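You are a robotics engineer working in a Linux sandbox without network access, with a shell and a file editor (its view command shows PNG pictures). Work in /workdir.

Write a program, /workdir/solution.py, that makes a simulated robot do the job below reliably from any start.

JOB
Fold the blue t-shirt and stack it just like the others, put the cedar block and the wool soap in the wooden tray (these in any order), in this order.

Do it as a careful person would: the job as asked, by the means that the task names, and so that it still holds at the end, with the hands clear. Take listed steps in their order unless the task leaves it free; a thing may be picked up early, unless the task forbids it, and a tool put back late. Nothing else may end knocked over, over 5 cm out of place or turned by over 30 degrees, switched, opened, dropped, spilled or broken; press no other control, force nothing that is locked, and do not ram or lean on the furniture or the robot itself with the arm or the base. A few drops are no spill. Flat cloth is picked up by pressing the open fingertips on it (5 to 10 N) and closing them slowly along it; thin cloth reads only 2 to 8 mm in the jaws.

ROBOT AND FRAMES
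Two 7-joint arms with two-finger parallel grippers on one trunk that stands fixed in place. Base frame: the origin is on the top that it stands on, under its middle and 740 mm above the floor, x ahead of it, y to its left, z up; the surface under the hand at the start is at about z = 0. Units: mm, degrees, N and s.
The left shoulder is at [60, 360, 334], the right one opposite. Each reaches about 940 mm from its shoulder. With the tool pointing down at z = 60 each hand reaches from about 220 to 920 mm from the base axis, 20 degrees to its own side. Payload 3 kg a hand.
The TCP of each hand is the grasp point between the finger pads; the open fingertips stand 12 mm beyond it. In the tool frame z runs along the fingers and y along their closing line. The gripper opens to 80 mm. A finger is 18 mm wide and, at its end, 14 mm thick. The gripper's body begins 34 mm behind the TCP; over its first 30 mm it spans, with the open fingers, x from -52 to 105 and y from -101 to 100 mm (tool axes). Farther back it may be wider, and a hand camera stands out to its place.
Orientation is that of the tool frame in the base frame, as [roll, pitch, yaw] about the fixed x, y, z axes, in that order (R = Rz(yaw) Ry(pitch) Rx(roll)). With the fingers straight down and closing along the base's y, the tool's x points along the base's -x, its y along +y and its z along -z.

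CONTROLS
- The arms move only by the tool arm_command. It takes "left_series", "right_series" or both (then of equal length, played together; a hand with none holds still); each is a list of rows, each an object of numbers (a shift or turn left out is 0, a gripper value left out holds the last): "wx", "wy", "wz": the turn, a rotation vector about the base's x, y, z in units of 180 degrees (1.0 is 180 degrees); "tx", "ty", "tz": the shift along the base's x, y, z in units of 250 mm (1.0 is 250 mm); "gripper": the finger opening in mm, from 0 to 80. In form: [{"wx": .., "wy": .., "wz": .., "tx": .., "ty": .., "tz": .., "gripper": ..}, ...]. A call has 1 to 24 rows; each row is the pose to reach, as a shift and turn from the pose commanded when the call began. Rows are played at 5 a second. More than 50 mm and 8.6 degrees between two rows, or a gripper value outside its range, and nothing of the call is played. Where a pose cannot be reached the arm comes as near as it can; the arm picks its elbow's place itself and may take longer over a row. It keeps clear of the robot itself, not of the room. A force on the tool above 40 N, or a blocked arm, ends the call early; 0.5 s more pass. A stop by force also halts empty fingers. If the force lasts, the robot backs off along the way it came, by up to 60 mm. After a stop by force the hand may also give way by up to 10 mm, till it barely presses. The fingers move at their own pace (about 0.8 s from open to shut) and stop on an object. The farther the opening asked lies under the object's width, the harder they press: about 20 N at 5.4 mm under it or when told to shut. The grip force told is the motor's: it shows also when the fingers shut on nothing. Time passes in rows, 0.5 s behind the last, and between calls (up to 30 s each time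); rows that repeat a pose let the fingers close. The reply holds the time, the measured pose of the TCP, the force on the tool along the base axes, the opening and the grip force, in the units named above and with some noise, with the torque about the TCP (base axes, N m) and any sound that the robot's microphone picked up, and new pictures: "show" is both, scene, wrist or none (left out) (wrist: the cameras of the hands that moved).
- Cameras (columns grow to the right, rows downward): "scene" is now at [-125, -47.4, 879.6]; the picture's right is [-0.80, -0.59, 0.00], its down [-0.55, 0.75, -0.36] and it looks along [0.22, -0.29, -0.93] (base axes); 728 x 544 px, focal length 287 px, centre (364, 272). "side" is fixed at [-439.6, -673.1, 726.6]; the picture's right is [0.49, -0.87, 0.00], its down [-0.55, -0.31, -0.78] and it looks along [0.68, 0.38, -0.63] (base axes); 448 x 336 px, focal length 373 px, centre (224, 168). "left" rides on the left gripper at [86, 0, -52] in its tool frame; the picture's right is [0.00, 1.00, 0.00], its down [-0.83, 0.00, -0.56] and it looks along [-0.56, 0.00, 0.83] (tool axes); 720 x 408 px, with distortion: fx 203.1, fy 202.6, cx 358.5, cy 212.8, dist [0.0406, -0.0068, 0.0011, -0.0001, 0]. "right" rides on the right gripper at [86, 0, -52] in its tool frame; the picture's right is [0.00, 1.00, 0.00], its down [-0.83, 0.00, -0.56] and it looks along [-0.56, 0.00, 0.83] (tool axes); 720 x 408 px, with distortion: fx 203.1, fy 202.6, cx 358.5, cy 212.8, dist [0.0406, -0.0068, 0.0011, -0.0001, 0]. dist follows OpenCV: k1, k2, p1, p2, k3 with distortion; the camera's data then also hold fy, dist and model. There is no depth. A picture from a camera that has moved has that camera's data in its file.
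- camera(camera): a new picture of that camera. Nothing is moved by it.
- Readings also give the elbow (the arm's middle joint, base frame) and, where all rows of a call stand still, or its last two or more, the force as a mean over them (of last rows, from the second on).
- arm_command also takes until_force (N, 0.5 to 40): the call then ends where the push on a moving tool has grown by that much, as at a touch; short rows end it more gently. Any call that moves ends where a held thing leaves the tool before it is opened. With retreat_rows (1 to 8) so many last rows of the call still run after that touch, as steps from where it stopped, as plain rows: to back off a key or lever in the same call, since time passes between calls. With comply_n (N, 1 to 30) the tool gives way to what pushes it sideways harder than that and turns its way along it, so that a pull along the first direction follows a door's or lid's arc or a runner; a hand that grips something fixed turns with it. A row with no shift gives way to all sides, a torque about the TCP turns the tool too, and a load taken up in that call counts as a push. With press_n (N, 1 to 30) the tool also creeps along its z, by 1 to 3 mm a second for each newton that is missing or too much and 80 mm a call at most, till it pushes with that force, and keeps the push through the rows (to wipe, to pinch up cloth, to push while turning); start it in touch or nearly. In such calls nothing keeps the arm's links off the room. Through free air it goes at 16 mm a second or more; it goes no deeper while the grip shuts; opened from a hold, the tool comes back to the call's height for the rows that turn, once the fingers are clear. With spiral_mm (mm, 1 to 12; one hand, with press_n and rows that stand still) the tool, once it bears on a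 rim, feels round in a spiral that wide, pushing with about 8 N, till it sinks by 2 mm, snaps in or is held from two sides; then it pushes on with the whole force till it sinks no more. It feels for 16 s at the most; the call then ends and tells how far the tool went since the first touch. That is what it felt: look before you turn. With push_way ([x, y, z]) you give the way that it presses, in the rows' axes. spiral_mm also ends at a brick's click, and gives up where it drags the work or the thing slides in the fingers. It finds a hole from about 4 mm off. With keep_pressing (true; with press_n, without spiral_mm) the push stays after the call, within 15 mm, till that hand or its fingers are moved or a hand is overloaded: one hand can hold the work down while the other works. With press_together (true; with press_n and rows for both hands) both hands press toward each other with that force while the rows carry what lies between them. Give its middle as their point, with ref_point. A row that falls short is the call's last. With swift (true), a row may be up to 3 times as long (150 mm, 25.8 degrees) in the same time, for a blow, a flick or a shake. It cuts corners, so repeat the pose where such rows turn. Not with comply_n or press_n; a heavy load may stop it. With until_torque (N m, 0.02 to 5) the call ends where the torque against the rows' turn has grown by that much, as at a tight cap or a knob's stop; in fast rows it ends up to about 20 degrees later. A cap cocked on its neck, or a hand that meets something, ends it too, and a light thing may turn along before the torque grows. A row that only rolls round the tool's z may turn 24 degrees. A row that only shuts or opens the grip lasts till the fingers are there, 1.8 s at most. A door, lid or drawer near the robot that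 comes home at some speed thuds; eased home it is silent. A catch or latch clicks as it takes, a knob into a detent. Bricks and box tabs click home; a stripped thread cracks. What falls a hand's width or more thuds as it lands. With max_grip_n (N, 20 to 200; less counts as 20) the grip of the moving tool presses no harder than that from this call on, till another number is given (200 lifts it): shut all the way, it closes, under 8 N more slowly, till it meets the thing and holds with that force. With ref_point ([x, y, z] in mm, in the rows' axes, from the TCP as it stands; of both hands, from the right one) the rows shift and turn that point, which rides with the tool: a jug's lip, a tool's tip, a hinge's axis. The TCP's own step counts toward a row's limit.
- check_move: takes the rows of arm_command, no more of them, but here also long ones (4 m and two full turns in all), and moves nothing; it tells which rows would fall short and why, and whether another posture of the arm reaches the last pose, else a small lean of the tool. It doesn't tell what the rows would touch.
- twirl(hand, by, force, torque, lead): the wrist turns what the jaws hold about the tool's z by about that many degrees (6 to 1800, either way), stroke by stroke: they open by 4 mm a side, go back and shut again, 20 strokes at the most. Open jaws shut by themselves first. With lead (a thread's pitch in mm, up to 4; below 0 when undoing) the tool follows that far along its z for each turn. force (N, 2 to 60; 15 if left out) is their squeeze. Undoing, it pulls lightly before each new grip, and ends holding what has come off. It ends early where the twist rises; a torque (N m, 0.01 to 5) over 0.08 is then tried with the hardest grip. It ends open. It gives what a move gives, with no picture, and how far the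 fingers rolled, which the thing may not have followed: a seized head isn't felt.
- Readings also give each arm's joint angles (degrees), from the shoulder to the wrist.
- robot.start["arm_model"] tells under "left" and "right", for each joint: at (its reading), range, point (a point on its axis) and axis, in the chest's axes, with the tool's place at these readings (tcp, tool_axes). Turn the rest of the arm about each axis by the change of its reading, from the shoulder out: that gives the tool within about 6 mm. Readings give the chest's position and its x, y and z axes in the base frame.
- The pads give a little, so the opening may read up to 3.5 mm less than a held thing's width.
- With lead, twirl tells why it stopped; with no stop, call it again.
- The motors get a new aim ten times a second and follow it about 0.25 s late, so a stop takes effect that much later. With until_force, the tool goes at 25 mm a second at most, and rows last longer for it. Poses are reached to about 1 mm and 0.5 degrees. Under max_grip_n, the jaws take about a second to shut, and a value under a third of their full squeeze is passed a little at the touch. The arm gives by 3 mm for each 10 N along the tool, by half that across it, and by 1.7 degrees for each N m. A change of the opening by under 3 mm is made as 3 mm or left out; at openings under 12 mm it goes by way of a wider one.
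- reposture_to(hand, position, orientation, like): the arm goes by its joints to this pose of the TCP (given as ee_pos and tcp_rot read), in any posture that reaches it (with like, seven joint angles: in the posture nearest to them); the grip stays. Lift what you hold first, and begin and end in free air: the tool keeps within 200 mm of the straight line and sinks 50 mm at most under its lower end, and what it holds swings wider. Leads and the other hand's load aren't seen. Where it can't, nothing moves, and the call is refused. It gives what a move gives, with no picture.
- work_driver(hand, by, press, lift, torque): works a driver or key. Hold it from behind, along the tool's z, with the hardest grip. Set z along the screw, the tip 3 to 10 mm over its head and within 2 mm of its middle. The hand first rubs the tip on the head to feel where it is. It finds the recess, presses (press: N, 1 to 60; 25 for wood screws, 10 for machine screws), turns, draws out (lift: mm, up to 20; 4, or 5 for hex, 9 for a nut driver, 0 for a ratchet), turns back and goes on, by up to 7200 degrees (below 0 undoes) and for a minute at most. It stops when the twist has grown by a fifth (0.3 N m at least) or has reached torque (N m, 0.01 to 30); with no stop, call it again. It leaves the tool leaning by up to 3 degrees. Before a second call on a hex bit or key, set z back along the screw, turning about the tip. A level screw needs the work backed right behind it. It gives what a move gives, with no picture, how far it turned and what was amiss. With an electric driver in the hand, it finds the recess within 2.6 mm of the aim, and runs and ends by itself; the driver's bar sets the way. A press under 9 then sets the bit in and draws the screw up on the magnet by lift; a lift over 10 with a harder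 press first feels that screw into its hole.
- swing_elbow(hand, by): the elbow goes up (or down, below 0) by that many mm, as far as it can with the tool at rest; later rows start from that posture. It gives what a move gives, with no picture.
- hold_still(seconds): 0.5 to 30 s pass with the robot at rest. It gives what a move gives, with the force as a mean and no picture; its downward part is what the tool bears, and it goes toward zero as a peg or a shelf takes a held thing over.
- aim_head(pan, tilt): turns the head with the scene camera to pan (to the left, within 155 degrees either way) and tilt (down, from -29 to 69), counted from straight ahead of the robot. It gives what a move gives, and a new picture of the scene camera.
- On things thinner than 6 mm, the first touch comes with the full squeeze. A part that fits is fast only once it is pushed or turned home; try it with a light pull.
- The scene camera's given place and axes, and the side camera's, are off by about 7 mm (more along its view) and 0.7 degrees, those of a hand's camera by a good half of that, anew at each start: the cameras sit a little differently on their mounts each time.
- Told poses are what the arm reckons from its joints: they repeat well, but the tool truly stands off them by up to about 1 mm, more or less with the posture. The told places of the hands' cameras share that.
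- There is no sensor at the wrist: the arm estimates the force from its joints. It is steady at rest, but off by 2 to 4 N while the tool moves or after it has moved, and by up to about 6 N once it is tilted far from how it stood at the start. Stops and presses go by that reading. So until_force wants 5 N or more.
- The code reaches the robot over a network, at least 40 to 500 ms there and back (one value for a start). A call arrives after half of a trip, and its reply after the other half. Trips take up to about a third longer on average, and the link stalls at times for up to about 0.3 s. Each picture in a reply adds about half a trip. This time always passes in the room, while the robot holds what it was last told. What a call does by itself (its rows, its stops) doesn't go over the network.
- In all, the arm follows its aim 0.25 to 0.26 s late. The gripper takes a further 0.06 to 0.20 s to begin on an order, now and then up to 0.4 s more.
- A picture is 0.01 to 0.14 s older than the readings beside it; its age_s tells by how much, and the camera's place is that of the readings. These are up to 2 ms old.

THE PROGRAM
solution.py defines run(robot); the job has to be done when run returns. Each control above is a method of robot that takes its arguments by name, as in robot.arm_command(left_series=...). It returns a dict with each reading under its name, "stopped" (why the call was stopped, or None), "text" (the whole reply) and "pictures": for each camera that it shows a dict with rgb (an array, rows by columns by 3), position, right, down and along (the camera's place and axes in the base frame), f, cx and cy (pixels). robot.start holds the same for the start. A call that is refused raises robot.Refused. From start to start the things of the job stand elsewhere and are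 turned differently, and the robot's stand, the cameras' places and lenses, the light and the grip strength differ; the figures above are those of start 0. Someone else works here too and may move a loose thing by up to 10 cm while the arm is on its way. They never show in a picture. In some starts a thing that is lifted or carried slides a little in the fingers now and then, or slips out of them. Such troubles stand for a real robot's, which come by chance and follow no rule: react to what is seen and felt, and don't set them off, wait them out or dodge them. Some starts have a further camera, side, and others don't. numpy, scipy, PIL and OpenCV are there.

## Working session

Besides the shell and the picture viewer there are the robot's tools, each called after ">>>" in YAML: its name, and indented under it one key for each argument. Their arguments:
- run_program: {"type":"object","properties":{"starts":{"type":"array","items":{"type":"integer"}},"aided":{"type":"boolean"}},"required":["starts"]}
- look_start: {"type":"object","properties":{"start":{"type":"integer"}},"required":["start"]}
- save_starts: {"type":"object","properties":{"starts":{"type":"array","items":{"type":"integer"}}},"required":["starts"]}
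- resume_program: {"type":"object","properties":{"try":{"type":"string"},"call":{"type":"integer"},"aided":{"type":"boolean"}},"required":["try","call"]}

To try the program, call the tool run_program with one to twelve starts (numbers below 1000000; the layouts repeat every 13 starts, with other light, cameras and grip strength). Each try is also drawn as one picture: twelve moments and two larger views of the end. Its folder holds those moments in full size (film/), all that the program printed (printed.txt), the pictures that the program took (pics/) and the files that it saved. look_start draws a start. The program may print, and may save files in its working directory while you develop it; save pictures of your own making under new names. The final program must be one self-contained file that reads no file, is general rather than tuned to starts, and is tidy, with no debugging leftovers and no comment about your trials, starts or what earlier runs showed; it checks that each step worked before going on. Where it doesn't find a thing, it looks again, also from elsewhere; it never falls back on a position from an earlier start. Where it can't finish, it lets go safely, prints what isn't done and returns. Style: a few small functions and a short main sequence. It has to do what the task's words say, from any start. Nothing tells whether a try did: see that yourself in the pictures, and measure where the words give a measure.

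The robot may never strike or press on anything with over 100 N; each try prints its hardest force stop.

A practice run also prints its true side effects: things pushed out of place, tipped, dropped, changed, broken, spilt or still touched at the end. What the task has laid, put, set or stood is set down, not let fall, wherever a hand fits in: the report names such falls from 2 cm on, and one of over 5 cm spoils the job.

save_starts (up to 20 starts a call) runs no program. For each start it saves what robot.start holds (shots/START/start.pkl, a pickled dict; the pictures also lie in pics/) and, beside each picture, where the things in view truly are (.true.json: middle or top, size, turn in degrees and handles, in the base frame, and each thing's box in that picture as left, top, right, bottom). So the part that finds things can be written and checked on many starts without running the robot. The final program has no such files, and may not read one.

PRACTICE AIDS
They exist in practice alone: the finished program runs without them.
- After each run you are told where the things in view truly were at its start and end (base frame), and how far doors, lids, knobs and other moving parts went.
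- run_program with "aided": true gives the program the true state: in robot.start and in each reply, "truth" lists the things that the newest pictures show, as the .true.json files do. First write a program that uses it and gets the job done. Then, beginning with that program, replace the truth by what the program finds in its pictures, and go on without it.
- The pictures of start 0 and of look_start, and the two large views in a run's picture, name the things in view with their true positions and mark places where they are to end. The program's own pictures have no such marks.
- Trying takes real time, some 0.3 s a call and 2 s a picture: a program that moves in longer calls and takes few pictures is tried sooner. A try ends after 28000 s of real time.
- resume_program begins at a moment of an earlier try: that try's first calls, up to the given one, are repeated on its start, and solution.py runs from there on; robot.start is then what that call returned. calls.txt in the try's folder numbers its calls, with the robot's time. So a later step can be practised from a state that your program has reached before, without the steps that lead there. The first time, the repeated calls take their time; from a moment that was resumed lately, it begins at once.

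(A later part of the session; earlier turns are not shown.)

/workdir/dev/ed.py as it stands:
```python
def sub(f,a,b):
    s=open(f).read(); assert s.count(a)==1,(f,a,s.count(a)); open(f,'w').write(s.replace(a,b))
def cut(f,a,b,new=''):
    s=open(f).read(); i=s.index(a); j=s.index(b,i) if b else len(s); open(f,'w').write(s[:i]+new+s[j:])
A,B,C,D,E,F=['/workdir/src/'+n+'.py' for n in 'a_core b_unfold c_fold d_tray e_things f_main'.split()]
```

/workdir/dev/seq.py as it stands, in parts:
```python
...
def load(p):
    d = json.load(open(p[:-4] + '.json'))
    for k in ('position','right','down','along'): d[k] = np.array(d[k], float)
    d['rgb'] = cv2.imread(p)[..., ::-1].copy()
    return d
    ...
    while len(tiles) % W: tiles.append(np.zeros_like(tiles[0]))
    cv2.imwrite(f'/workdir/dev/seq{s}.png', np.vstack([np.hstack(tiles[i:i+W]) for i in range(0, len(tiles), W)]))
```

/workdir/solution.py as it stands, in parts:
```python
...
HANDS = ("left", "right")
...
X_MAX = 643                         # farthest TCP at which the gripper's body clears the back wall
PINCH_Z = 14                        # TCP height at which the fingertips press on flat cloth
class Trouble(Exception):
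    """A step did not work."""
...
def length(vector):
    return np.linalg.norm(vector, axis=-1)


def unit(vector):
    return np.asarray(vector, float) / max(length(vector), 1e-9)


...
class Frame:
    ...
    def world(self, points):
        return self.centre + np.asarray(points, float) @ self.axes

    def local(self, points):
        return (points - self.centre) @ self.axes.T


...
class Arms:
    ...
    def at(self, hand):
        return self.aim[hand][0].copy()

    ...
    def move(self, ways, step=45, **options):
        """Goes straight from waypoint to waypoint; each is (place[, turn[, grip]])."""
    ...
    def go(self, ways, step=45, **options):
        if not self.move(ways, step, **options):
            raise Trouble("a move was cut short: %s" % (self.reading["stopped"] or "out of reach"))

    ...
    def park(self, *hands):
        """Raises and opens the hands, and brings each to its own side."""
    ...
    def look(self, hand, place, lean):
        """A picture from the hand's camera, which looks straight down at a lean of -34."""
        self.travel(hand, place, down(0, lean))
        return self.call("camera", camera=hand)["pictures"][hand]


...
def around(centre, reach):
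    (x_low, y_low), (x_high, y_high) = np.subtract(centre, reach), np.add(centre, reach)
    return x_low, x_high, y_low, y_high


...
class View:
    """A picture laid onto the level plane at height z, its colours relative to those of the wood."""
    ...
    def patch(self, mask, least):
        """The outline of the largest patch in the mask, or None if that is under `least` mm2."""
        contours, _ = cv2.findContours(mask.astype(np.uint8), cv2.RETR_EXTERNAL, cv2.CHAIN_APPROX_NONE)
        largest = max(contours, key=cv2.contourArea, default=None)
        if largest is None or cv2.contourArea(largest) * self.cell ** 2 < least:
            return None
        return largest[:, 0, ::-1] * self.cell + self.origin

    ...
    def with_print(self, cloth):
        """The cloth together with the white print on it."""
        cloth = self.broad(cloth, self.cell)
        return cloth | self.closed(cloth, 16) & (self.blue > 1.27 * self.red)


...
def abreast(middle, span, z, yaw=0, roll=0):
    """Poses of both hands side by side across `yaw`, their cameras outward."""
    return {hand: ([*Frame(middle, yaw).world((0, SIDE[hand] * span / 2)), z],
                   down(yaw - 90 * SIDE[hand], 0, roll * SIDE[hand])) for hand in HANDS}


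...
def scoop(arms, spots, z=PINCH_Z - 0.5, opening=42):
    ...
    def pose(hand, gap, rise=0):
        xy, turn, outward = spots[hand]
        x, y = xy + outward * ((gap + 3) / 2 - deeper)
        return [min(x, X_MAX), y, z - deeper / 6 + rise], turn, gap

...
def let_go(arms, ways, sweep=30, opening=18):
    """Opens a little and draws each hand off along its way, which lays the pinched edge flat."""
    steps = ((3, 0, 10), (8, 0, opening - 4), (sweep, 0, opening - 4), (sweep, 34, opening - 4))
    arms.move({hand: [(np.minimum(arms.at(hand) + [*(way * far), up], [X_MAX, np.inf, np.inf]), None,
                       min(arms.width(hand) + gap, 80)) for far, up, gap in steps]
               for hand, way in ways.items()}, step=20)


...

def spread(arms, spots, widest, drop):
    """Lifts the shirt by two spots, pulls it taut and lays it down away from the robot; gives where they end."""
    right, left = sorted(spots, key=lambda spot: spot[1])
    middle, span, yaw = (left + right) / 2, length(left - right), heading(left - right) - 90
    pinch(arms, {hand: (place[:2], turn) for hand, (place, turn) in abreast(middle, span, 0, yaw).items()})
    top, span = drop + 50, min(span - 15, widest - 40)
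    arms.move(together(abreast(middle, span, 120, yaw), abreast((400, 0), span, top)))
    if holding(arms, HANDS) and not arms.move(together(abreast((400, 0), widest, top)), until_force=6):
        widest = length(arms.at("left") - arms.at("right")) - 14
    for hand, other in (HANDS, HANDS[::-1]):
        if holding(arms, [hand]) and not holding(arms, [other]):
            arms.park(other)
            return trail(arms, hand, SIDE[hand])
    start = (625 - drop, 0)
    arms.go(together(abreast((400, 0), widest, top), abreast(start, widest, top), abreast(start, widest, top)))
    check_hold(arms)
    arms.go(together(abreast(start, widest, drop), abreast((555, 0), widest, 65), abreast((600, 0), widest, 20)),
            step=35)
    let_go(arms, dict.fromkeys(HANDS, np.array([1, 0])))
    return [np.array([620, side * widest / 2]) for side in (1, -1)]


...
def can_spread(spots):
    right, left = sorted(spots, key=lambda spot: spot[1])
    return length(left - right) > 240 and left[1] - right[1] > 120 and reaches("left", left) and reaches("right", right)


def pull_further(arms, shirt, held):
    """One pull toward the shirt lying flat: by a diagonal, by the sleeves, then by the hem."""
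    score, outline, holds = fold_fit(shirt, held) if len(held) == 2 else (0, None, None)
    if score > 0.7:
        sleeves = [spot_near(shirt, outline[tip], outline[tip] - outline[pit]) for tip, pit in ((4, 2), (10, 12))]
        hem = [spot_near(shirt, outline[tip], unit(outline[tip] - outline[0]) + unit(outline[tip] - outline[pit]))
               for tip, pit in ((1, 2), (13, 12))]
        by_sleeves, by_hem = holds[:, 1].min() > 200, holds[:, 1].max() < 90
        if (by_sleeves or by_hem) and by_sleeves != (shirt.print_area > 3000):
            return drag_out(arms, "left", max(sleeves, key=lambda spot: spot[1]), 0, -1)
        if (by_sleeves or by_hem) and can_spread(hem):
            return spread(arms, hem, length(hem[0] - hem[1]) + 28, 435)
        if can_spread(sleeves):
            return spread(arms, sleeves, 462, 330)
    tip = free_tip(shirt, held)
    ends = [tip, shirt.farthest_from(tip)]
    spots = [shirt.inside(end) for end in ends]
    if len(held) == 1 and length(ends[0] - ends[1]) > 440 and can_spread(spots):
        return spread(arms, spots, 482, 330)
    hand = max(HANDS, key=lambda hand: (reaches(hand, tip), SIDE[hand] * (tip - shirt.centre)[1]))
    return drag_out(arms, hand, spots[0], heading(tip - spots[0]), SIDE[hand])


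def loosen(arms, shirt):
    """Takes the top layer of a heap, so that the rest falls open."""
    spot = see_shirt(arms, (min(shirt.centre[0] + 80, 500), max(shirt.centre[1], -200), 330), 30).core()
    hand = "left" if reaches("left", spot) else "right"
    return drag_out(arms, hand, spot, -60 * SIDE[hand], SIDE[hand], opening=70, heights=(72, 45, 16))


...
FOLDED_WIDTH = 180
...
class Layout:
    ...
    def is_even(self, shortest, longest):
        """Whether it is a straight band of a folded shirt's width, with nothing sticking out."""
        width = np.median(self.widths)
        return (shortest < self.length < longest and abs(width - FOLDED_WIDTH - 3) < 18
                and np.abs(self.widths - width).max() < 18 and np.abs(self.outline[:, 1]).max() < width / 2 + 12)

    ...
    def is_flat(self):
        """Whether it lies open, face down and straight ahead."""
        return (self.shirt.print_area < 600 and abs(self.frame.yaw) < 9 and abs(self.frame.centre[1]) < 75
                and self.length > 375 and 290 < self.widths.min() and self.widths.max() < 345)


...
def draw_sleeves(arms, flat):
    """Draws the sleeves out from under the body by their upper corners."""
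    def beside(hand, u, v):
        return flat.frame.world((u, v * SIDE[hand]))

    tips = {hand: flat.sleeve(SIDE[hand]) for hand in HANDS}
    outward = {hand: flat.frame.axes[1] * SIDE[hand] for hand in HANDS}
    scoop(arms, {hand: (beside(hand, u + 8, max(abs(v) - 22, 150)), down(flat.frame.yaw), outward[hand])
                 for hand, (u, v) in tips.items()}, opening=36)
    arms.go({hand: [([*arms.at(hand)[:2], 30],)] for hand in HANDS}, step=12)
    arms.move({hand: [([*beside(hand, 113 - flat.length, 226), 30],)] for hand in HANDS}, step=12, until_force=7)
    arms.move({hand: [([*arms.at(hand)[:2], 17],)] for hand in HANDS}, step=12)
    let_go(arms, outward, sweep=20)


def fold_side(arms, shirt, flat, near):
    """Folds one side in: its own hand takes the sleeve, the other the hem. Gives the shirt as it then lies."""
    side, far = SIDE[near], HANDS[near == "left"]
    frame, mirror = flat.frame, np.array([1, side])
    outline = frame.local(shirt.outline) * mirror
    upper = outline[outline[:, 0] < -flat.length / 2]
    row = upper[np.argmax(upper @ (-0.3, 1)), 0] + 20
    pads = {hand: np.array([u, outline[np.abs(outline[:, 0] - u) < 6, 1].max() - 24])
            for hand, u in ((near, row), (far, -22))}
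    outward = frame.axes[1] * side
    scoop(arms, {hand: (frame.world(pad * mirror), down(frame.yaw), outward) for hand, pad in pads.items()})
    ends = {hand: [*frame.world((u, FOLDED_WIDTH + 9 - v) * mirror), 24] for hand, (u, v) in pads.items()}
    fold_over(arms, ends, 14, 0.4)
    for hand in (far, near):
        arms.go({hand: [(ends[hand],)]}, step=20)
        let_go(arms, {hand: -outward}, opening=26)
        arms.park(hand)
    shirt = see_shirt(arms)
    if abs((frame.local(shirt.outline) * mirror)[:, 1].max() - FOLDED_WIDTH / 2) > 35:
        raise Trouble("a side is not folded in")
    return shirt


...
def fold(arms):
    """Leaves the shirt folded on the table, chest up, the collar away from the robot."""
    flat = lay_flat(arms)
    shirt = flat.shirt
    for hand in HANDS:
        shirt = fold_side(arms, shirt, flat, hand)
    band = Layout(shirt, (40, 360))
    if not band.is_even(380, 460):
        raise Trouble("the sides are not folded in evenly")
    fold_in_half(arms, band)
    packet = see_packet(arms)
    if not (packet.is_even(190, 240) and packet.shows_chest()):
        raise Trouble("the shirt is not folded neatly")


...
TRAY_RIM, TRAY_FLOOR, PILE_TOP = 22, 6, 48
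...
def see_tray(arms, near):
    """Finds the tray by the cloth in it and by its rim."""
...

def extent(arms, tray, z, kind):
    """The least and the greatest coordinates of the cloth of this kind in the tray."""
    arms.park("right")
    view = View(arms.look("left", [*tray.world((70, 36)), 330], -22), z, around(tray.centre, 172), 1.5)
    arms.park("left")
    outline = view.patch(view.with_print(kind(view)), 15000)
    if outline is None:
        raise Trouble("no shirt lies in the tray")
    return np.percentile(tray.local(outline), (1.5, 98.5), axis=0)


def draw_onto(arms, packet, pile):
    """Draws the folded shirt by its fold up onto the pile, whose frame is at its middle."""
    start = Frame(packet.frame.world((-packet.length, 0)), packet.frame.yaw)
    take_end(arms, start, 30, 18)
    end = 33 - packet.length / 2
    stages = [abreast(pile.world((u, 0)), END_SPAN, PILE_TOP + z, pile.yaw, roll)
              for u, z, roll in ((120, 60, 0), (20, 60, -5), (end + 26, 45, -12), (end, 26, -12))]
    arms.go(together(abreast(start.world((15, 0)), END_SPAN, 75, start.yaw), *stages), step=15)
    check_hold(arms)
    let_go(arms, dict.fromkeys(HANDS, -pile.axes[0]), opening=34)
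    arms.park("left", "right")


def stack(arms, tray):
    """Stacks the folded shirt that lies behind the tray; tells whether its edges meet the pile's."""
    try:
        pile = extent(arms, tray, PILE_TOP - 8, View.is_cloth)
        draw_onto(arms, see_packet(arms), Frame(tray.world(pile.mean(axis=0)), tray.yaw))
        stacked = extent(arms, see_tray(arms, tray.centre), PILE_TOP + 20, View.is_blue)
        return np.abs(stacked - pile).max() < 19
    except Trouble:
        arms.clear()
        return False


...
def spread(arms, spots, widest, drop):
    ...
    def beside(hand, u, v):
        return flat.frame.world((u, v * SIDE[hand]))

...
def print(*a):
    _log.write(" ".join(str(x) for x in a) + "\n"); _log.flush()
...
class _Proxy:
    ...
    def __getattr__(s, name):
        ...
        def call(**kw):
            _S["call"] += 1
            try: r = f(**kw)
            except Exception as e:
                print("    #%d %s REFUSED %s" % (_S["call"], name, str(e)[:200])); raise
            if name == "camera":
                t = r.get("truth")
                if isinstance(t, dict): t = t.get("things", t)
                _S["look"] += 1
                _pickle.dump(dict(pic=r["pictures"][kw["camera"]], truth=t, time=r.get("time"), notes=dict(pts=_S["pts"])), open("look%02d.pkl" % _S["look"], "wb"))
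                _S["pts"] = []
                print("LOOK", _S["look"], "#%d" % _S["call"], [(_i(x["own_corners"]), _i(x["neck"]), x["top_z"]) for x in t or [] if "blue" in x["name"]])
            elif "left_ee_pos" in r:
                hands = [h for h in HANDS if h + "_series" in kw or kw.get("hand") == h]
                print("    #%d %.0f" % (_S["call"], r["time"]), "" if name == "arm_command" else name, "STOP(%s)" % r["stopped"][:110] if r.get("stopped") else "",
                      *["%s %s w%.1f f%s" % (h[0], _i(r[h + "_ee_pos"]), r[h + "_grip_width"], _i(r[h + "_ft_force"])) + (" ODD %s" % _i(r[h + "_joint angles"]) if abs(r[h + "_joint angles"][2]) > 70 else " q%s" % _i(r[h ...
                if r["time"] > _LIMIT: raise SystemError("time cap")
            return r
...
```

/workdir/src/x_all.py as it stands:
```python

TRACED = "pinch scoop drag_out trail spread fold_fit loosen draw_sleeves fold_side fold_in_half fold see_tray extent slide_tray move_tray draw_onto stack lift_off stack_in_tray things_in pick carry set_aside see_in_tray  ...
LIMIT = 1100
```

```bash
cd /workdir; python - <<'EOF'
exec(open('dev/ed.py').read())
import glob
def anywhere(a, b):
    hits = [f for f in (A, B, C, D, E, F) if a in open(f).read()]
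    assert len(hits) == 1, (a, hits)
    sub(hits[0], a, b)
anywhere("return [min(x, X_MAX), y, z - deeper / 6 + rise], turn, gap",
         "return [min(x, X_MAX), y, max(z - deeper / 6, PINCH_Z - 0.5) + rise], turn, gap")
anywhere('''    """Opens a little and draws each hand off along its way, which lays the pinched edge flat."""
    steps = ((3, 0, 10), (8, 0, opening - 4), (sweep, 0, opening - 4), (sweep, 34, opening - 4))
''', '''    """Opens a little, waits for the fingers and draws each hand off along its way, which lays the edge flat."""
    steps = [(3, 0, 10)] * 3 + [(8, 0, opening - 4), (sweep, 0, opening - 4), (sweep, 34, opening - 4)]
''')
anywhere("def spread(arms, spots, widest, drop):", "def spread(arms, spots, widest, drop, opening=46):")
anywhere("for hand, (place, turn) in abreast(middle, span, 0, yaw).items()})",
         "for hand, (place, turn) in abreast(middle, span, 0, yaw).items()}, opening)")
anywhere("start = (625 - drop, 0)", "start = (633 - drop, 0)")
anywhere("abreast((555, 0), widest, 65), abreast((600, 0), widest, 20)", "abreast((563, 0), widest, 65), abreast((608, 0), widest, 20)")
anywhere("return [np.array([620, side * widest / 2]) for side in (1, -1)]", "return [np.array([626, side * widest / 2]) for side in (1, -1)]")
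anywhere('''               for tip, pit in ((1, 2), (13, 12))]
''', '''               + 10 * unit(outline[tip] - outline[pit]) for tip, pit in ((1, 2), (13, 12))]
''')
anywhere('''        if (by_sleeves or by_hem) and can_spread(hem):
            return spread(arms, hem, length(hem[0] - hem[1]) + 28, 435)
''', '''        if by_sleeves and can_spread(hem):      # a small bite keeps the hem from rolling over
            return spread(arms, hem, length(hem[0] - hem[1]) + 28, 443, opening=34)
''')
anywhere("heights=(72, 45, 16)", "heights=(72, 45, 17, PINCH_Z)")
anywhere("self.length > 375 and", "self.length > 408 and")
anywhere('''    arms.go({hand: [([*arms.at(hand)[:2], 30],)] for hand in HANDS}, step=12)
    arms.move({hand: [([*beside(hand, 113 - flat.length, 226), 30],)] for hand in HANDS}, step=12, until_force=7)
''', '''    arms.go({hand: [([*arms.at(hand)[:2], 22],)] for hand in HANDS}, step=12)
    arms.move({hand: [([*beside(hand, 113 - flat.length, 219), 22],)] for hand in HANDS}, step=12, until_force=7)
''')
anywhere('''    ends = {hand: [*frame.world((u, FOLDED_WIDTH + 9 - v) * mirror), 24] for hand, (u, v) in pads.items()}
''', '''    slack = {near: 9, far: 5}       # the hem will lie underneath, so it is made a little narrower
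    ends = {hand: [*frame.world((u, FOLDED_WIDTH + slack[hand] - v) * mirror), 24] for hand, (u, v) in pads.items()}
''')
anywhere("band.is_even(380, 460)", "band.is_even(400, 460)")
anywhere("packet.is_even(190, 240)", "packet.is_even(198, 240)")
cut(D, "def extent(arms, tray, z, kind):", "def draw_onto", '''def extents(arms, tray, z, *kinds):
    """The least and the greatest coordinates of the cloth of each kind in the tray."""
    arms.park("right")
    view = View(arms.look("left", [*tray.world((70, 36)), 330], -22), z, around(tray.centre, 172), 1.5)
    arms.park("left")
    outlines = [view.patch(view.with_print(kind(view)), 15000) for kind in kinds]
    if any(outline is None for outline in outlines):
        raise Trouble("no shirt lies in the tray")
    return [np.percentile(tray.local(outline), (1.5, 98.5), axis=0) for outline in outlines]


''')
anywhere("pile = extent(arms, tray, PILE_TOP - 8, View.is_cloth)", "pile = extents(arms, tray, PILE_TOP - 8, View.is_cloth)[0]")
anywhere('''        stacked = extent(arms, see_tray(arms, tray.centre), PILE_TOP + 20, View.is_blue)
        return np.abs(stacked - pile).max() < 19
''', '''        blue, whole = extents(arms, see_tray(arms, tray.centre), PILE_TOP + 20, View.is_blue, View.is_cloth)
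        return np.abs(blue - pile).max() < 19 and np.abs(blue - whole).max() < 14
''')
EOF
sed -i 's/ extent / extents /' src/x_all.py; cat src/[a-w]_*.py > solution.py; awk 'length>120' solution.py
python - <<'EOF'
import sys, glob, pickle, re
sys.path.insert(0,'/workdir/dev')
from seq import *
# blue against all cloth in the stack pictures
def ext(pic):
    v = S.View(pic, 68, S.around(pic['position'][:2] + (-9, -36), 172), 1.5)
    return [np.percentile(v.patch(v.with_print(k(v)), 15000), (1.5, 98.5), axis=0) for k in (S.View.is_blue, S.View.is_cloth)]
for s in range(102,112):
    b, w = ext(load(sorted(glob.glob(f'/workdir/runs/040_start{s}/pics/*_left.png'))[-1]))
    print(s, np.round(b - w).ravel())
for f in sorted(glob.glob('runs/03[2-7]_*/log.txt')):
    T=open(f).read().split('\n')
    for i,l in enumerate(T):
        if l.startswith('> extent') and 'is_blue' in l:
            n=int([x for x in T[i:i+8] if x.startswith('LOOK')][0].split()[1])
            pic=pickle.load(open(f.replace('log.txt','look%02d.pkl'%n),'rb'))['pic']
            for q in ('position','right','down','along'): pic[q]=np.array(pic[q],float)
            b,w=ext(pic); print(f[5:17], np.round(b-w).ravel())
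EOF
```

```text
102 [ 0.  2. -2. -2.]
103 [ 2.  2. -2. -2.]
104 [21.  2. -2. -2.]
105 [ 2.  0. -2. -2.]
106 [ 2.  0.  0. -2.]
107 [ 2.  2. -2. -2.]
108 [ 3.  2. -2. -2.]
109 [ 2.  0. -2. -2.]
110 [ 2.  2. -2. -2.]
111 [ 2.  2. -2. -2.]
032_start71/ [ 0.  1. -2.  0.]
032_start72/ [ 2.  2. -2.  0.]
032_start74/ [2. 2. 0. 0.]
032_start77/ [ 0.  2. -2. -2.]
035_start81/ [ 2.  2. -2. -2.]
035_start82/ [ 6.  2. -1. -2.]Traceback (most recent call last):
  File "<stdin>", line 18, in <module>
  File "<stdin>", line 7, in ext
    return _quantile_unchecked(
        a, q, axis, out, overwrite_input, method, keepdims, weights)
    return _ureduce(a,
                    func=_quantile_ureduce_func,
    ...<5 lines>...
                    overwrite_input=overwrite_input,
                    method=method)
    axis = _nx.normalize_axis_tuple(axis, nd)
    axis = tuple(normalize_axis_index(ax, ndim, argname) for ax in axis)
    axis = tuple(normalize_axis_index(ax, ndim, argname) for ax in axis)
                 ~~~~~~~~~~~~~~~~~~~~^^^^^^^^^^^^^^^^^^^
numpy.exceptions.AxisError: axis 0 is out of bounds for array of dimension 0
```

```bash
cd /workdir; python -m py_compile solution.py && cp solution.py dev/final_v2.py; diff dev/final_v1.py solution.py
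```

```text
397c397
<         return [min(x, X_MAX), y, z - deeper / 6 + rise], turn, gap
---
>         return [min(x, X_MAX), y, max(z - deeper / 6, PINCH_Z - 0.5) + rise], turn, gap
413,414c413,414
<     """Opens a little and draws each hand off along its way, which lays the pinched edge flat."""
<     steps = ((3, 0, 10), (8, 0, opening - 4), (sweep, 0, opening - 4), (sweep, 34, opening - 4))
---
>     """Opens a little, waits for the fingers and draws each hand off along its way, which lays the edge flat."""
>     steps = [(3, 0, 10)] * 3 + [(8, 0, opening - 4), (sweep, 0, opening - 4), (sweep, 34, opening - 4)]
448c448
< def spread(arms, spots, widest, drop):
---
> def spread(arms, spots, widest, drop, opening=46):
452c452
<     pinch(arms, {hand: (place[:2], turn) for hand, (place, turn) in abreast(middle, span, 0, yaw).items()})
---
>     pinch(arms, {hand: (place[:2], turn) for hand, (place, turn) in abreast(middle, span, 0, yaw).items()}, opening)
461c461
<     start = (625 - drop, 0)
---
>     start = (633 - drop, 0)
464c464
<     arms.go(together(abreast(start, widest, drop), abreast((555, 0), widest, 65), abreast((600, 0), widest, 20)),
---
>     arms.go(together(abreast(start, widest, drop), abreast((563, 0), widest, 65), abreast((608, 0), widest, 20)),
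467c467
<     return [np.array([620, side * widest / 2]) for side in (1, -1)]
---
>     return [np.array([626, side * widest / 2]) for side in (1, -1)]
515c515
<                for tip, pit in ((1, 2), (13, 12))]
---
>                + 10 * unit(outline[tip] - outline[pit]) for tip, pit in ((1, 2), (13, 12))]
519,520c519,520
<         if (by_sleeves or by_hem) and can_spread(hem):
<             return spread(arms, hem, length(hem[0] - hem[1]) + 28, 435)
---
>         if by_sleeves and can_spread(hem):      # a small bite keeps the hem from rolling over
>             return spread(arms, hem, length(hem[0] - hem[1]) + 28, 443, opening=34)
536c536
<     return drag_out(arms, hand, spot, -60 * SIDE[hand], SIDE[hand], opening=70, heights=(72, 45, 16))
---
>     return drag_out(arms, hand, spot, -60 * SIDE[hand], SIDE[hand], opening=70, heights=(72, 45, 17, PINCH_Z))
610c610
<                 and self.length > 375 and 290 < self.widths.min() and self.widths.max() < 345)
---
>                 and self.length > 408 and 290 < self.widths.min() and self.widths.max() < 345)
637,638c637,638
<     arms.go({hand: [([*arms.at(hand)[:2], 30],)] for hand in HANDS}, step=12)
<     arms.move({hand: [([*beside(hand, 113 - flat.length, 226), 30],)] for hand in HANDS}, step=12, until_force=7)
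---
>     arms.go({hand: [([*arms.at(hand)[:2], 22],)] for hand in HANDS}, step=12)
>     arms.move({hand: [([*beside(hand, 113 - flat.length, 219), 22],)] for hand in HANDS}, step=12, until_force=7)
654c654,655
<     ends = {hand: [*frame.world((u, FOLDED_WIDTH + 9 - v) * mirror), 24] for hand, (u, v) in pads.items()}
---
>     slack = {near: 9, far: 5}       # the hem will lie underneath, so it is made a little narrower
>     ends = {hand: [*frame.world((u, FOLDED_WIDTH + slack[hand] - v) * mirror), 24] for hand, (u, v) in pads.items()}
708c709
<     if not band.is_even(380, 460):
---
>     if not band.is_even(400, 460):
712c713
<     if not (packet.is_even(190, 240) and packet.shows_chest()):
---
>     if not (packet.is_even(198, 240) and packet.shows_chest()):
774,775c775,776
< def extent(arms, tray, z, kind):
<     """The least and the greatest coordinates of the cloth of this kind in the tray."""
---
> def extents(arms, tray, z, *kinds):
>     """The least and the greatest coordinates of the cloth of each kind in the tray."""
779,780c780,781
<     outline = view.patch(view.with_print(kind(view)), 15000)
<     if outline is None:
---
>     outlines = [view.patch(view.with_print(kind(view)), 15000) for kind in kinds]
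>     if any(outline is None for outline in outlines):
782c783
<     return np.percentile(tray.local(outline), (1.5, 98.5), axis=0)
---
>     return [np.percentile(tray.local(outline), (1.5, 98.5), axis=0) for outline in outlines]
801c802
<         pile = extent(arms, tray, PILE_TOP - 8, View.is_cloth)
---
>         pile = extents(arms, tray, PILE_TOP - 8, View.is_cloth)[0]
803,804c804,805
<         stacked = extent(arms, see_tray(arms, tray.centre), PILE_TOP + 20, View.is_blue)
<         return np.abs(stacked - pile).max() < 19
---
>         blue, whole = extents(arms, see_tray(arms, tray.centre), PILE_TOP + 20, View.is_blue, View.is_cloth)
>         return np.abs(blue - pile).max() < 19 and np.abs(blue - whole).max() < 14
```

>>> run_program:
  starts: [112,113,114,115,116,117,118,119,120,121,122,123]

```text
start 112: the program ran to its end; ended at 696 s after 292 calls; force stops 0; side effects: none; picture: runs/043_start112/film.png
truly, at the start (base frame, mm): blue tie-dyed t-shirt middle [172.0, -134.0, 32.0], its own corners (two of the hem, then the upper outer ends) [[251.0, -129.0, 1.0], [179.0, -139.0, 1.0], [123.0, -36.0, 1.0], [227.0, -211.0, 1.0]], the middle of its top edge [88.0, -112.0, 5.0], 21% lying open; cedar block middle [303.0, -458.0, 10.0], turned -89.0 degrees; market tray top [123.0, -624.0, 6.0], turned -94.0 degrees; wool soap middle [360.0, -444.0, 10.0], turned -95.0 degrees; folded teal t-shirt middle [122.0, -588.0, 37.0], turned -93.0 degrees; folded purple t-shirt middle [129.0, -590.0, 16.0], turned -94.0 degrees
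truly, at the end (base frame, mm): blue tie-dyed t-shirt middle [114.0, -595.0, 59.0], its own corners (two of the hem, then the upper outer ends) [[201.0, -544.0, 57.0], [199.0, -623.0, 55.0], [120.0, -582.0, 53.0], [143.0, -626.0, 67.0]], the middle of its top edge [238.0, -605.0, 50.0], 30% lying open; cedar block middle [88.0, -731.0, 16.0], turned 180.0 degrees; market tray top [128.0, -633.0, 6.0], turned -90.0 degrees; wool soap middle [185.0, -728.0, 16.0], turned -180.0 degrees; folded teal t-shirt middle [124.0, -598.0, 37.0], turned -89.0 degrees; folded purple t-shirt middle [132.0, -596.0, 16.0], turned -91.0 degrees; wooden tray middle [128.0, -633.0, 11.0], turned -90.0 degrees

start 113: the program ran to its end; ended at 634 s after 305 calls; force stops 0; side effects: none; picture: runs/043_start113/film.png
truly, at the start (base frame, mm): blue tie-dyed t-shirt middle [172.0, -134.0, 32.0], its own corners (two of the hem, then the upper outer ends) [[251.0, -129.0, 1.0], [179.0, -139.0, 1.0], [123.0, -36.0, 1.0], [227.0, -211.0, 1.0]], the middle of its top edge [88.0, -112.0, 5.0], 21% lying open; cedar block middle [289.0, -445.0, 10.0], turned -101.0 degrees; market tray top [107.0, -632.0, 6.0], turned -90.0 degrees; wool soap middle [377.0, -483.0, 10.0], turned -63.0 degrees
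truly, at the end (base frame, mm): blue tie-dyed t-shirt middle [104.0, -593.0, 59.0], its own corners (two of the hem, then the upper outer ends) [[186.0, -550.0, 63.0], [189.0, -622.0, 56.0], [123.0, -540.0, 59.0], [120.0, -612.0, 57.0]], the middle of its top edge [222.0, -604.0, 49.0], 30% lying open; cedar block middle [75.0, -728.0, 16.0], turned -180.0 degrees; market tray top [113.0, -630.0, 6.0], turned -91.0 degrees; wool soap middle [171.0, -727.0, 16.0], turned -180.0 degrees; folded teal t-shirt middle [110.0, -594.0, 37.0], turned -90.0 degrees; folded purple t-shirt middle [118.0, -593.0, 16.0], turned -91.0 degrees

start 114: the program ran to its end; ended at 598 s after 281 calls; force stops 0; side effects: none; picture: runs/043_start114/film.png
truly, at the start (base frame, mm): blue tie-dyed t-shirt middle [172.0, -134.0, 32.0], its own corners (two of the hem, then the upper outer ends) [[251.0, -129.0, 1.0], [179.0, -139.0, 1.0], [123.0, -36.0, 1.0], [227.0, -211.0, 1.0]], the middle of its top edge [88.0, -112.0, 5.0], 21% lying open; cedar block middle [288.0, -447.0, 10.0], turned -100.0 degrees; market tray top [103.0, -644.0, 6.0], turned -90.0 degrees; wool soap middle [366.0, -478.0, 10.0], turned -71.0 degrees; folded teal t-shirt middle [100.0, -608.0, 37.0], turned -89.0 degrees; folded purple t-shirt middle [107.0, -606.0, 16.0], turned -90.0 degrees
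truly, at the end (base frame, mm): blue tie-dyed t-shirt middle [98.0, -594.0, 60.0], its own corners (two of the hem, then the upper outer ends) [[182.0, -566.0, 58.0], [187.0, -645.0, 57.0], [97.0, -585.0, 52.0], [117.0, -611.0, 68.0]], the middle of its top edge [213.0, -586.0, 49.0], 28% lying open; cedar block middle [59.0, -738.0, 16.0], turned -180.0 degrees; market tray top [104.0, -632.0, 6.0], turned -90.0 degrees; wool soap middle [151.0, -735.0, 16.0], turned -179.0 degrees; folded teal t-shirt middle [100.0, -597.0, 37.0], turned -89.0 degrees; folded purple t-shirt middle [108.0, -595.0, 16.0], turned -90.0 degrees

start 115: the program ran to its end; ended at 615 s after 301 calls; force stops 1, the hardest at 40 N; side effects: none; picture: runs/043_start115/film.png
truly, at the start (base frame, mm): blue tie-dyed t-shirt middle [172.0, -134.0, 32.0], its own corners (two of the hem, then the upper outer ends) [[251.0, -129.0, 1.0], [179.0, -139.0, 1.0], [123.0, -36.0, 1.0], [227.0, -211.0, 1.0]], the middle of its top edge [88.0, -112.0, 5.0], 21% lying open; cedar block middle [296.0, -445.0, 10.0], turned -100.0 degrees; market tray top [120.0, -632.0, 6.0], turned -88.0 degrees; wool soap middle [378.0, -445.0, 10.0], turned -94.0 degrees
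truly, at the end (base frame, mm): blue tie-dyed t-shirt middle [103.0, -583.0, 59.0], its own corners (two of the hem, then the upper outer ends) [[183.0, -567.0, 63.0], [189.0, -632.0, 57.0], [118.0, -560.0, 59.0], [133.0, -622.0, 59.0]], the middle of its top edge [223.0, -580.0, 49.0], 29% lying open; cedar block middle [62.0, -741.0, 16.0], turned -178.0 degrees; market tray top [115.0, -620.0, 6.0], turned -91.0 degrees; wool soap middle [148.0, -742.0, 16.0], turned 179.0 degrees; folded teal t-shirt middle [112.0, -584.0, 37.0], turned -90.0 degrees; folded purple t-shirt middle [119.0, -583.0, 16.0], turned -91.0 degrees

start 116: the program ran to its end; ended at 603 s after 281 calls; force stops 0; side effects: none; picture: runs/043_start116/film.png
truly, at the start (base frame, mm): blue tie-dyed t-shirt middle [172.0, -134.0, 32.0], its own corners (two of the hem, then the upper outer ends) [[251.0, -130.0, 1.0], [179.0, -139.0, 1.0], [123.0, -36.0, 1.0], [227.0, -211.0, 1.0]], the middle of its top edge [88.0, -112.0, 5.0], 21% lying open; cedar block middle [301.0, -441.0, 10.0], turned -60.0 degrees; market tray top [128.0, -666.0, 6.0], turned -89.0 degrees; wool soap middle [382.0, -444.0, 10.0], turned -102.0 degrees; folded teal t-shirt middle [124.0, -630.0, 37.0], turned -89.0 degrees; folded purple t-shirt middle [132.0, -628.0, 16.0], turned -90.0 degrees; wooden tray middle [128.0, -666.0, 11.0], turned -89.0 degrees
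truly, at the end (base frame, mm): blue tie-dyed t-shirt middle [117.0, -591.0, 61.0], its own corners (two of the hem, then the upper outer ends) [[207.0, -572.0, 58.0], [209.0, -622.0, 57.0], [123.0, -573.0, 52.0], [147.0, -610.0, 58.0]], the middle of its top edge [239.0, -591.0, 54.0], 28% lying open; cedar block middle [86.0, -732.0, 16.0], turned -180.0 degrees; market tray top [130.0, -628.0, 6.0], turned -90.0 degrees; wool soap middle [177.0, -730.0, 16.0], turned -178.0 degrees; folded teal t-shirt middle [127.0, -592.0, 37.0], turned -90.0 degrees; folded purple t-shirt middle [134.0, -591.0, 16.0], turned -91.0 degrees; wooden tray middle [130.0, -628.0, 11.0], turned -90.0 degrees

start 117: the program ran to its end; ended at 2192 s after 922 calls; force stops 1, the hardest at 40 N; side effects: none; picture: runs/043_start117/film.png
truly, at the start (base frame, mm): blue tie-dyed t-shirt middle [172.0, -134.0, 32.0], its own corners (two of the hem, then the upper outer ends) [[251.0, -129.0, 1.0], [179.0, -139.0, 1.0], [123.0, -36.0, 1.0], [227.0, -211.0, 1.0]], the middle of its top edge [88.0, -112.0, 5.0], 21% lying open; cedar block middle [314.0, -477.0, 10.0], turned -116.0 degrees; market tray top [114.0, -621.0, 6.0], turned -86.0 degrees; wool soap middle [376.0, -483.0, 10.0], turned -79.0 degrees
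truly, at the end (base frame, mm): blue tie-dyed t-shirt middle [103.0, -591.0, 59.0], its own corners (two of the hem, then the upper outer ends) [[196.0, -568.0, 58.0], [191.0, -621.0, 59.0], [107.0, -588.0, 52.0], [126.0, -633.0, 60.0]], the middle of its top edge [223.0, -586.0, 53.0], 30% lying open; cedar block middle [71.0, -731.0, 16.0], turned 180.0 degrees; market tray top [116.0, -630.0, 6.0], turned -90.0 degrees; wool soap middle [164.0, -730.0, 16.0], turned -180.0 degrees; folded teal t-shirt middle [112.0, -594.0, 37.0], turned -89.0 degrees; folded purple t-shirt middle [120.0, -592.0, 16.0], turned -91.0 degrees

start 118: the program ran to its end; ended at 661 s after 282 calls; force stops 1, the hardest at 40 N; side effects: none; picture: runs/043_start118/film.png
truly, at the start (base frame, mm): blue tie-dyed t-shirt middle [172.0, -134.0, 32.0], its own corners (two of the hem, then the upper outer ends) [[251.0, -129.0, 1.0], [179.0, -139.0, 1.0], [123.0, -36.0, 1.0], [227.0, -211.0, 1.0]], the middle of its top edge [88.0, -112.0, 5.0], 21% lying open; cedar block middle [299.0, -473.0, 10.0], turned -111.0 degrees; market tray top [120.0, -618.0, 6.0], turned -90.0 degrees; wool soap middle [399.0, -484.0, 10.0], turned -97.0 degrees; folded teal t-shirt middle [116.0, -582.0, 37.0], turned -89.0 degrees; folded purple t-shirt middle [124.0, -580.0, 16.0], turned -90.0 degrees; wooden tray middle [120.0, -618.0, 11.0], turned -90.0 degrees
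truly, at the end (base frame, mm): blue tie-dyed t-shirt middle [105.0, -588.0, 60.0], its own corners (two of the hem, then the upper outer ends) [[191.0, -571.0, 57.0], [193.0, -646.0, 57.0], [124.0, -572.0, 52.0], [112.0, -592.0, 61.0]], the middle of its top edge [222.0, -595.0, 49.0], 30% lying open; cedar block middle [67.0, -735.0, 16.0], turned 180.0 degrees; market tray top [116.0, -627.0, 6.0], turned -90.0 degrees; wool soap middle [157.0, -734.0, 16.0], turned -178.0 degrees; folded teal t-shirt middle [113.0, -591.0, 37.0], turned -90.0 degrees; folded purple t-shirt middle [120.0, -590.0, 16.0], turned -91.0 degrees

start 119: the program ran to its end; ended at 623 s after 293 calls; force stops 0; side effects: none; picture: runs/043_start119/film.png
truly, at the start (base frame, mm): blue tie-dyed t-shirt middle [172.0, -134.0, 32.0], its own corners (two of the hem, then the upper outer ends) [[251.0, -129.0, 1.0], [179.0, -139.0, 1.0], [123.0, -36.0, 1.0], [227.0, -211.0, 1.0]], the middle of its top edge [88.0, -112.0, 5.0], 21% lying open; cedar block middle [311.0, -460.0, 10.0], turned -95.0 degrees; wool soap middle [369.0, -469.0, 10.0], turned -97.0 degrees; folded teal t-shirt middle [114.0, -611.0, 37.0], turned -95.0 degrees; folded purple t-shirt middle [122.0, -614.0, 16.0], turned -96.0 degrees
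truly, at the end (base frame, mm): blue tie-dyed t-shirt middle [89.0, -593.0, 60.0], its own corners (two of the hem, then the upper outer ends) [[163.0, -549.0, 60.0], [167.0, -612.0, 62.0], [89.0, -606.0, 53.0], [116.0, -589.0, 53.0]], the middle of its top edge [216.0, -603.0, 52.0], 31% lying open; cedar block middle [60.0, -743.0, 16.0], turned -179.0 degrees; market tray top [109.0, -632.0, 6.0], turned -90.0 degrees; wool soap middle [144.0, -740.0, 16.0], turned -178.0 degrees; folded teal t-shirt middle [105.0, -596.0, 37.0], turned -90.0 degrees; folded purple t-shirt middle [113.0, -595.0, 16.0], turned -91.0 degrees

start 120: the program ran to its end; ended at 941 s after 438 calls; force stops 0; side effects: none; picture: runs/043_start120/film.png
truly, at the start (base frame, mm): blue tie-dyed t-shirt middle [172.0, -134.0, 32.0], its own corners (two of the hem, then the upper outer ends) [[251.0, -129.0, 1.0], [179.0, -139.0, 1.0], [123.0, -36.0, 1.0], [227.0, -211.0, 1.0]], the middle of its top edge [88.0, -112.0, 5.0], 21% lying open; cedar block middle [285.0, -465.0, 10.0], turned -95.0 degrees; wool soap middle [362.0, -466.0, 10.0], turned -104.0 degrees; folded teal t-shirt middle [103.0, -616.0, 37.0], turned -89.0 degrees; folded purple t-shirt middle [111.0, -614.0, 16.0], turned -90.0 degrees; wooden tray middle [107.0, -652.0, 11.0], turned -90.0 degrees
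truly, at the end (base frame, mm): blue tie-dyed t-shirt middle [86.0, -589.0, 60.0], its own corners (two of the hem, then the upper outer ends) [[183.0, -558.0, 56.0], [185.0, -621.0, 60.0], [68.0, -584.0, 58.0], [107.0, -606.0, 65.0]], the middle of its top edge [203.0, -598.0, 53.0], 28% lying open; cedar block middle [111.0, -734.0, 16.0], turned 180.0 degrees; market tray top [103.0, -627.0, 6.0], turned -90.0 degrees; wool soap middle [22.0, -731.0, 16.0], turned -180.0 degrees; folded teal t-shirt middle [99.0, -591.0, 37.0], turned -90.0 degrees; folded purple t-shirt middle [106.0, -590.0, 16.0], turned -91.0 degrees

start 121: the program ran to its end; ended at 661 s after 292 calls; force stops 0; side effects: none; picture: runs/043_start121/film.png
truly, at the start (base frame, mm): blue tie-dyed t-shirt middle [172.0, -134.0, 32.0], its own corners (two of the hem, then the upper outer ends) [[251.0, -129.0, 1.0], [179.0, -139.0, 1.0], [123.0, -36.0, 1.0], [227.0, -211.0, 1.0]], the middle of its top edge [88.0, -112.0, 5.0], 21% lying open; cedar block middle [284.0, -443.0, 10.0], turned -92.0 degrees; wool soap middle [370.0, -481.0, 10.0], turned -69.0 degrees
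truly, at the end (base frame, mm): blue tie-dyed t-shirt middle [96.0, -591.0, 59.0], its own corners (two of the hem, then the upper outer ends) [[195.0, -570.0, 56.0], [182.0, -642.0, 57.0], [98.0, -607.0, 57.0], [111.0, -629.0, 58.0]], the middle of its top edge [216.0, -575.0, 50.0], 30% lying open; cedar block middle [61.0, -734.0, 16.0], turned 179.0 degrees; market tray top [106.0, -630.0, 6.0], turned -91.0 degrees; wool soap middle [155.0, -731.0, 16.0], turned 180.0 degrees; folded teal t-shirt middle [103.0, -595.0, 37.0], turned -90.0 degrees; folded purple t-shirt middle [110.0, -594.0, 16.0], turned -91.0 degrees

start 122: the program ran to its end; ended at 603 s after 291 calls; force stops 1, the hardest at 40 N; side effects: none; picture: runs/043_start122/film.png
truly, at the start (base frame, mm): blue tie-dyed t-shirt middle [172.0, -134.0, 32.0], its own corners (two of the hem, then the upper outer ends) [[251.0, -129.0, 1.0], [179.0, -139.0, 1.0], [123.0, -36.0, 1.0], [227.0, -211.0, 1.0]], the middle of its top edge [88.0, -112.0, 5.0], 21% lying open; cedar block middle [296.0, -481.0, 10.0], turned -96.0 degrees; market tray top [106.0, -631.0, 6.0], turned -89.0 degrees; wool soap middle [400.0, -459.0, 10.0], turned -89.0 degrees; folded teal t-shirt middle [102.0, -595.0, 37.0], turned -89.0 degrees; folded purple t-shirt middle [110.0, -593.0, 16.0], turned -90.0 degrees; wooden tray middle [106.0, -631.0, 11.0], turned -89.0 degrees
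truly, at the end (base frame, mm): blue tie-dyed t-shirt middle [81.0, -593.0, 59.0], its own corners (two of the hem, then the upper outer ends) [[163.0, -560.0, 62.0], [164.0, -631.0, 58.0], [70.0, -606.0, 52.0], [113.0, -634.0, 69.0]], the middle of its top edge [205.0, -594.0, 49.0], 30% lying open; cedar block middle [44.0, -743.0, 16.0], turned 180.0 degrees; market tray top [97.0, -631.0, 6.0], turned -90.0 degrees; wool soap middle [128.0, -742.0, 16.0], turned -180.0 degrees; folded teal t-shirt middle [93.0, -595.0, 37.0], turned -90.0 degrees

start 123: the program ran to its end; ended at 634 s after 293 calls; force stops 0; side effects: none; picture: runs/043_start123/film.png
truly, at the start (base frame, mm): blue tie-dyed t-shirt middle [172.0, -134.0, 32.0], its own corners (two of the hem, then the upper outer ends) [[251.0, -129.0, 1.0], [179.0, -139.0, 1.0], [123.0, -36.0, 1.0], [227.0, -211.0, 1.0]], the middle of its top edge [88.0, -112.0, 5.0], 21% lying open; cedar block middle [302.0, -465.0, 10.0], turned -86.0 degrees; market tray top [117.0, -648.0, 6.0], turned -90.0 degrees; wool soap middle [366.0, -440.0, 10.0], turned -105.0 degrees
truly, at the end (base frame, mm): blue tie-dyed t-shirt middle [107.0, -589.0, 59.0], its own corners (two of the hem, then the upper outer ends) [[200.0, -563.0, 56.0], [181.0, -641.0, 54.0], [130.0, -565.0, 61.0], [133.0, -624.0, 57.0]], the middle of its top edge [222.0, -580.0, 49.0], 30% lying open; cedar block middle [68.0, -738.0, 16.0], turned 180.0 degrees; market tray top [115.0, -627.0, 6.0], turned -90.0 degrees; wool soap middle [157.0, -738.0, 16.0], turned -179.0 degrees; folded teal t-shirt middle [111.0, -591.0, 37.0], turned -90.0 degrees; folded purple t-shirt middle [118.0, -590.0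, 16.0], turned -91.0 degrees
```

```bash
cd /workdir; cat runs/043_*/printed.txt; python dev/final_check.py 043 112 113 114 115 116 117 && cp dev/final_check.png dev/fc1.png && python dev/final_check.py 043 118 119 120 121 122 123 && cp dev/final_check.png dev/fc2.png; python dev/seq.py 043 117; python dev/seq.py 043 120
```

```text
(no output)
```

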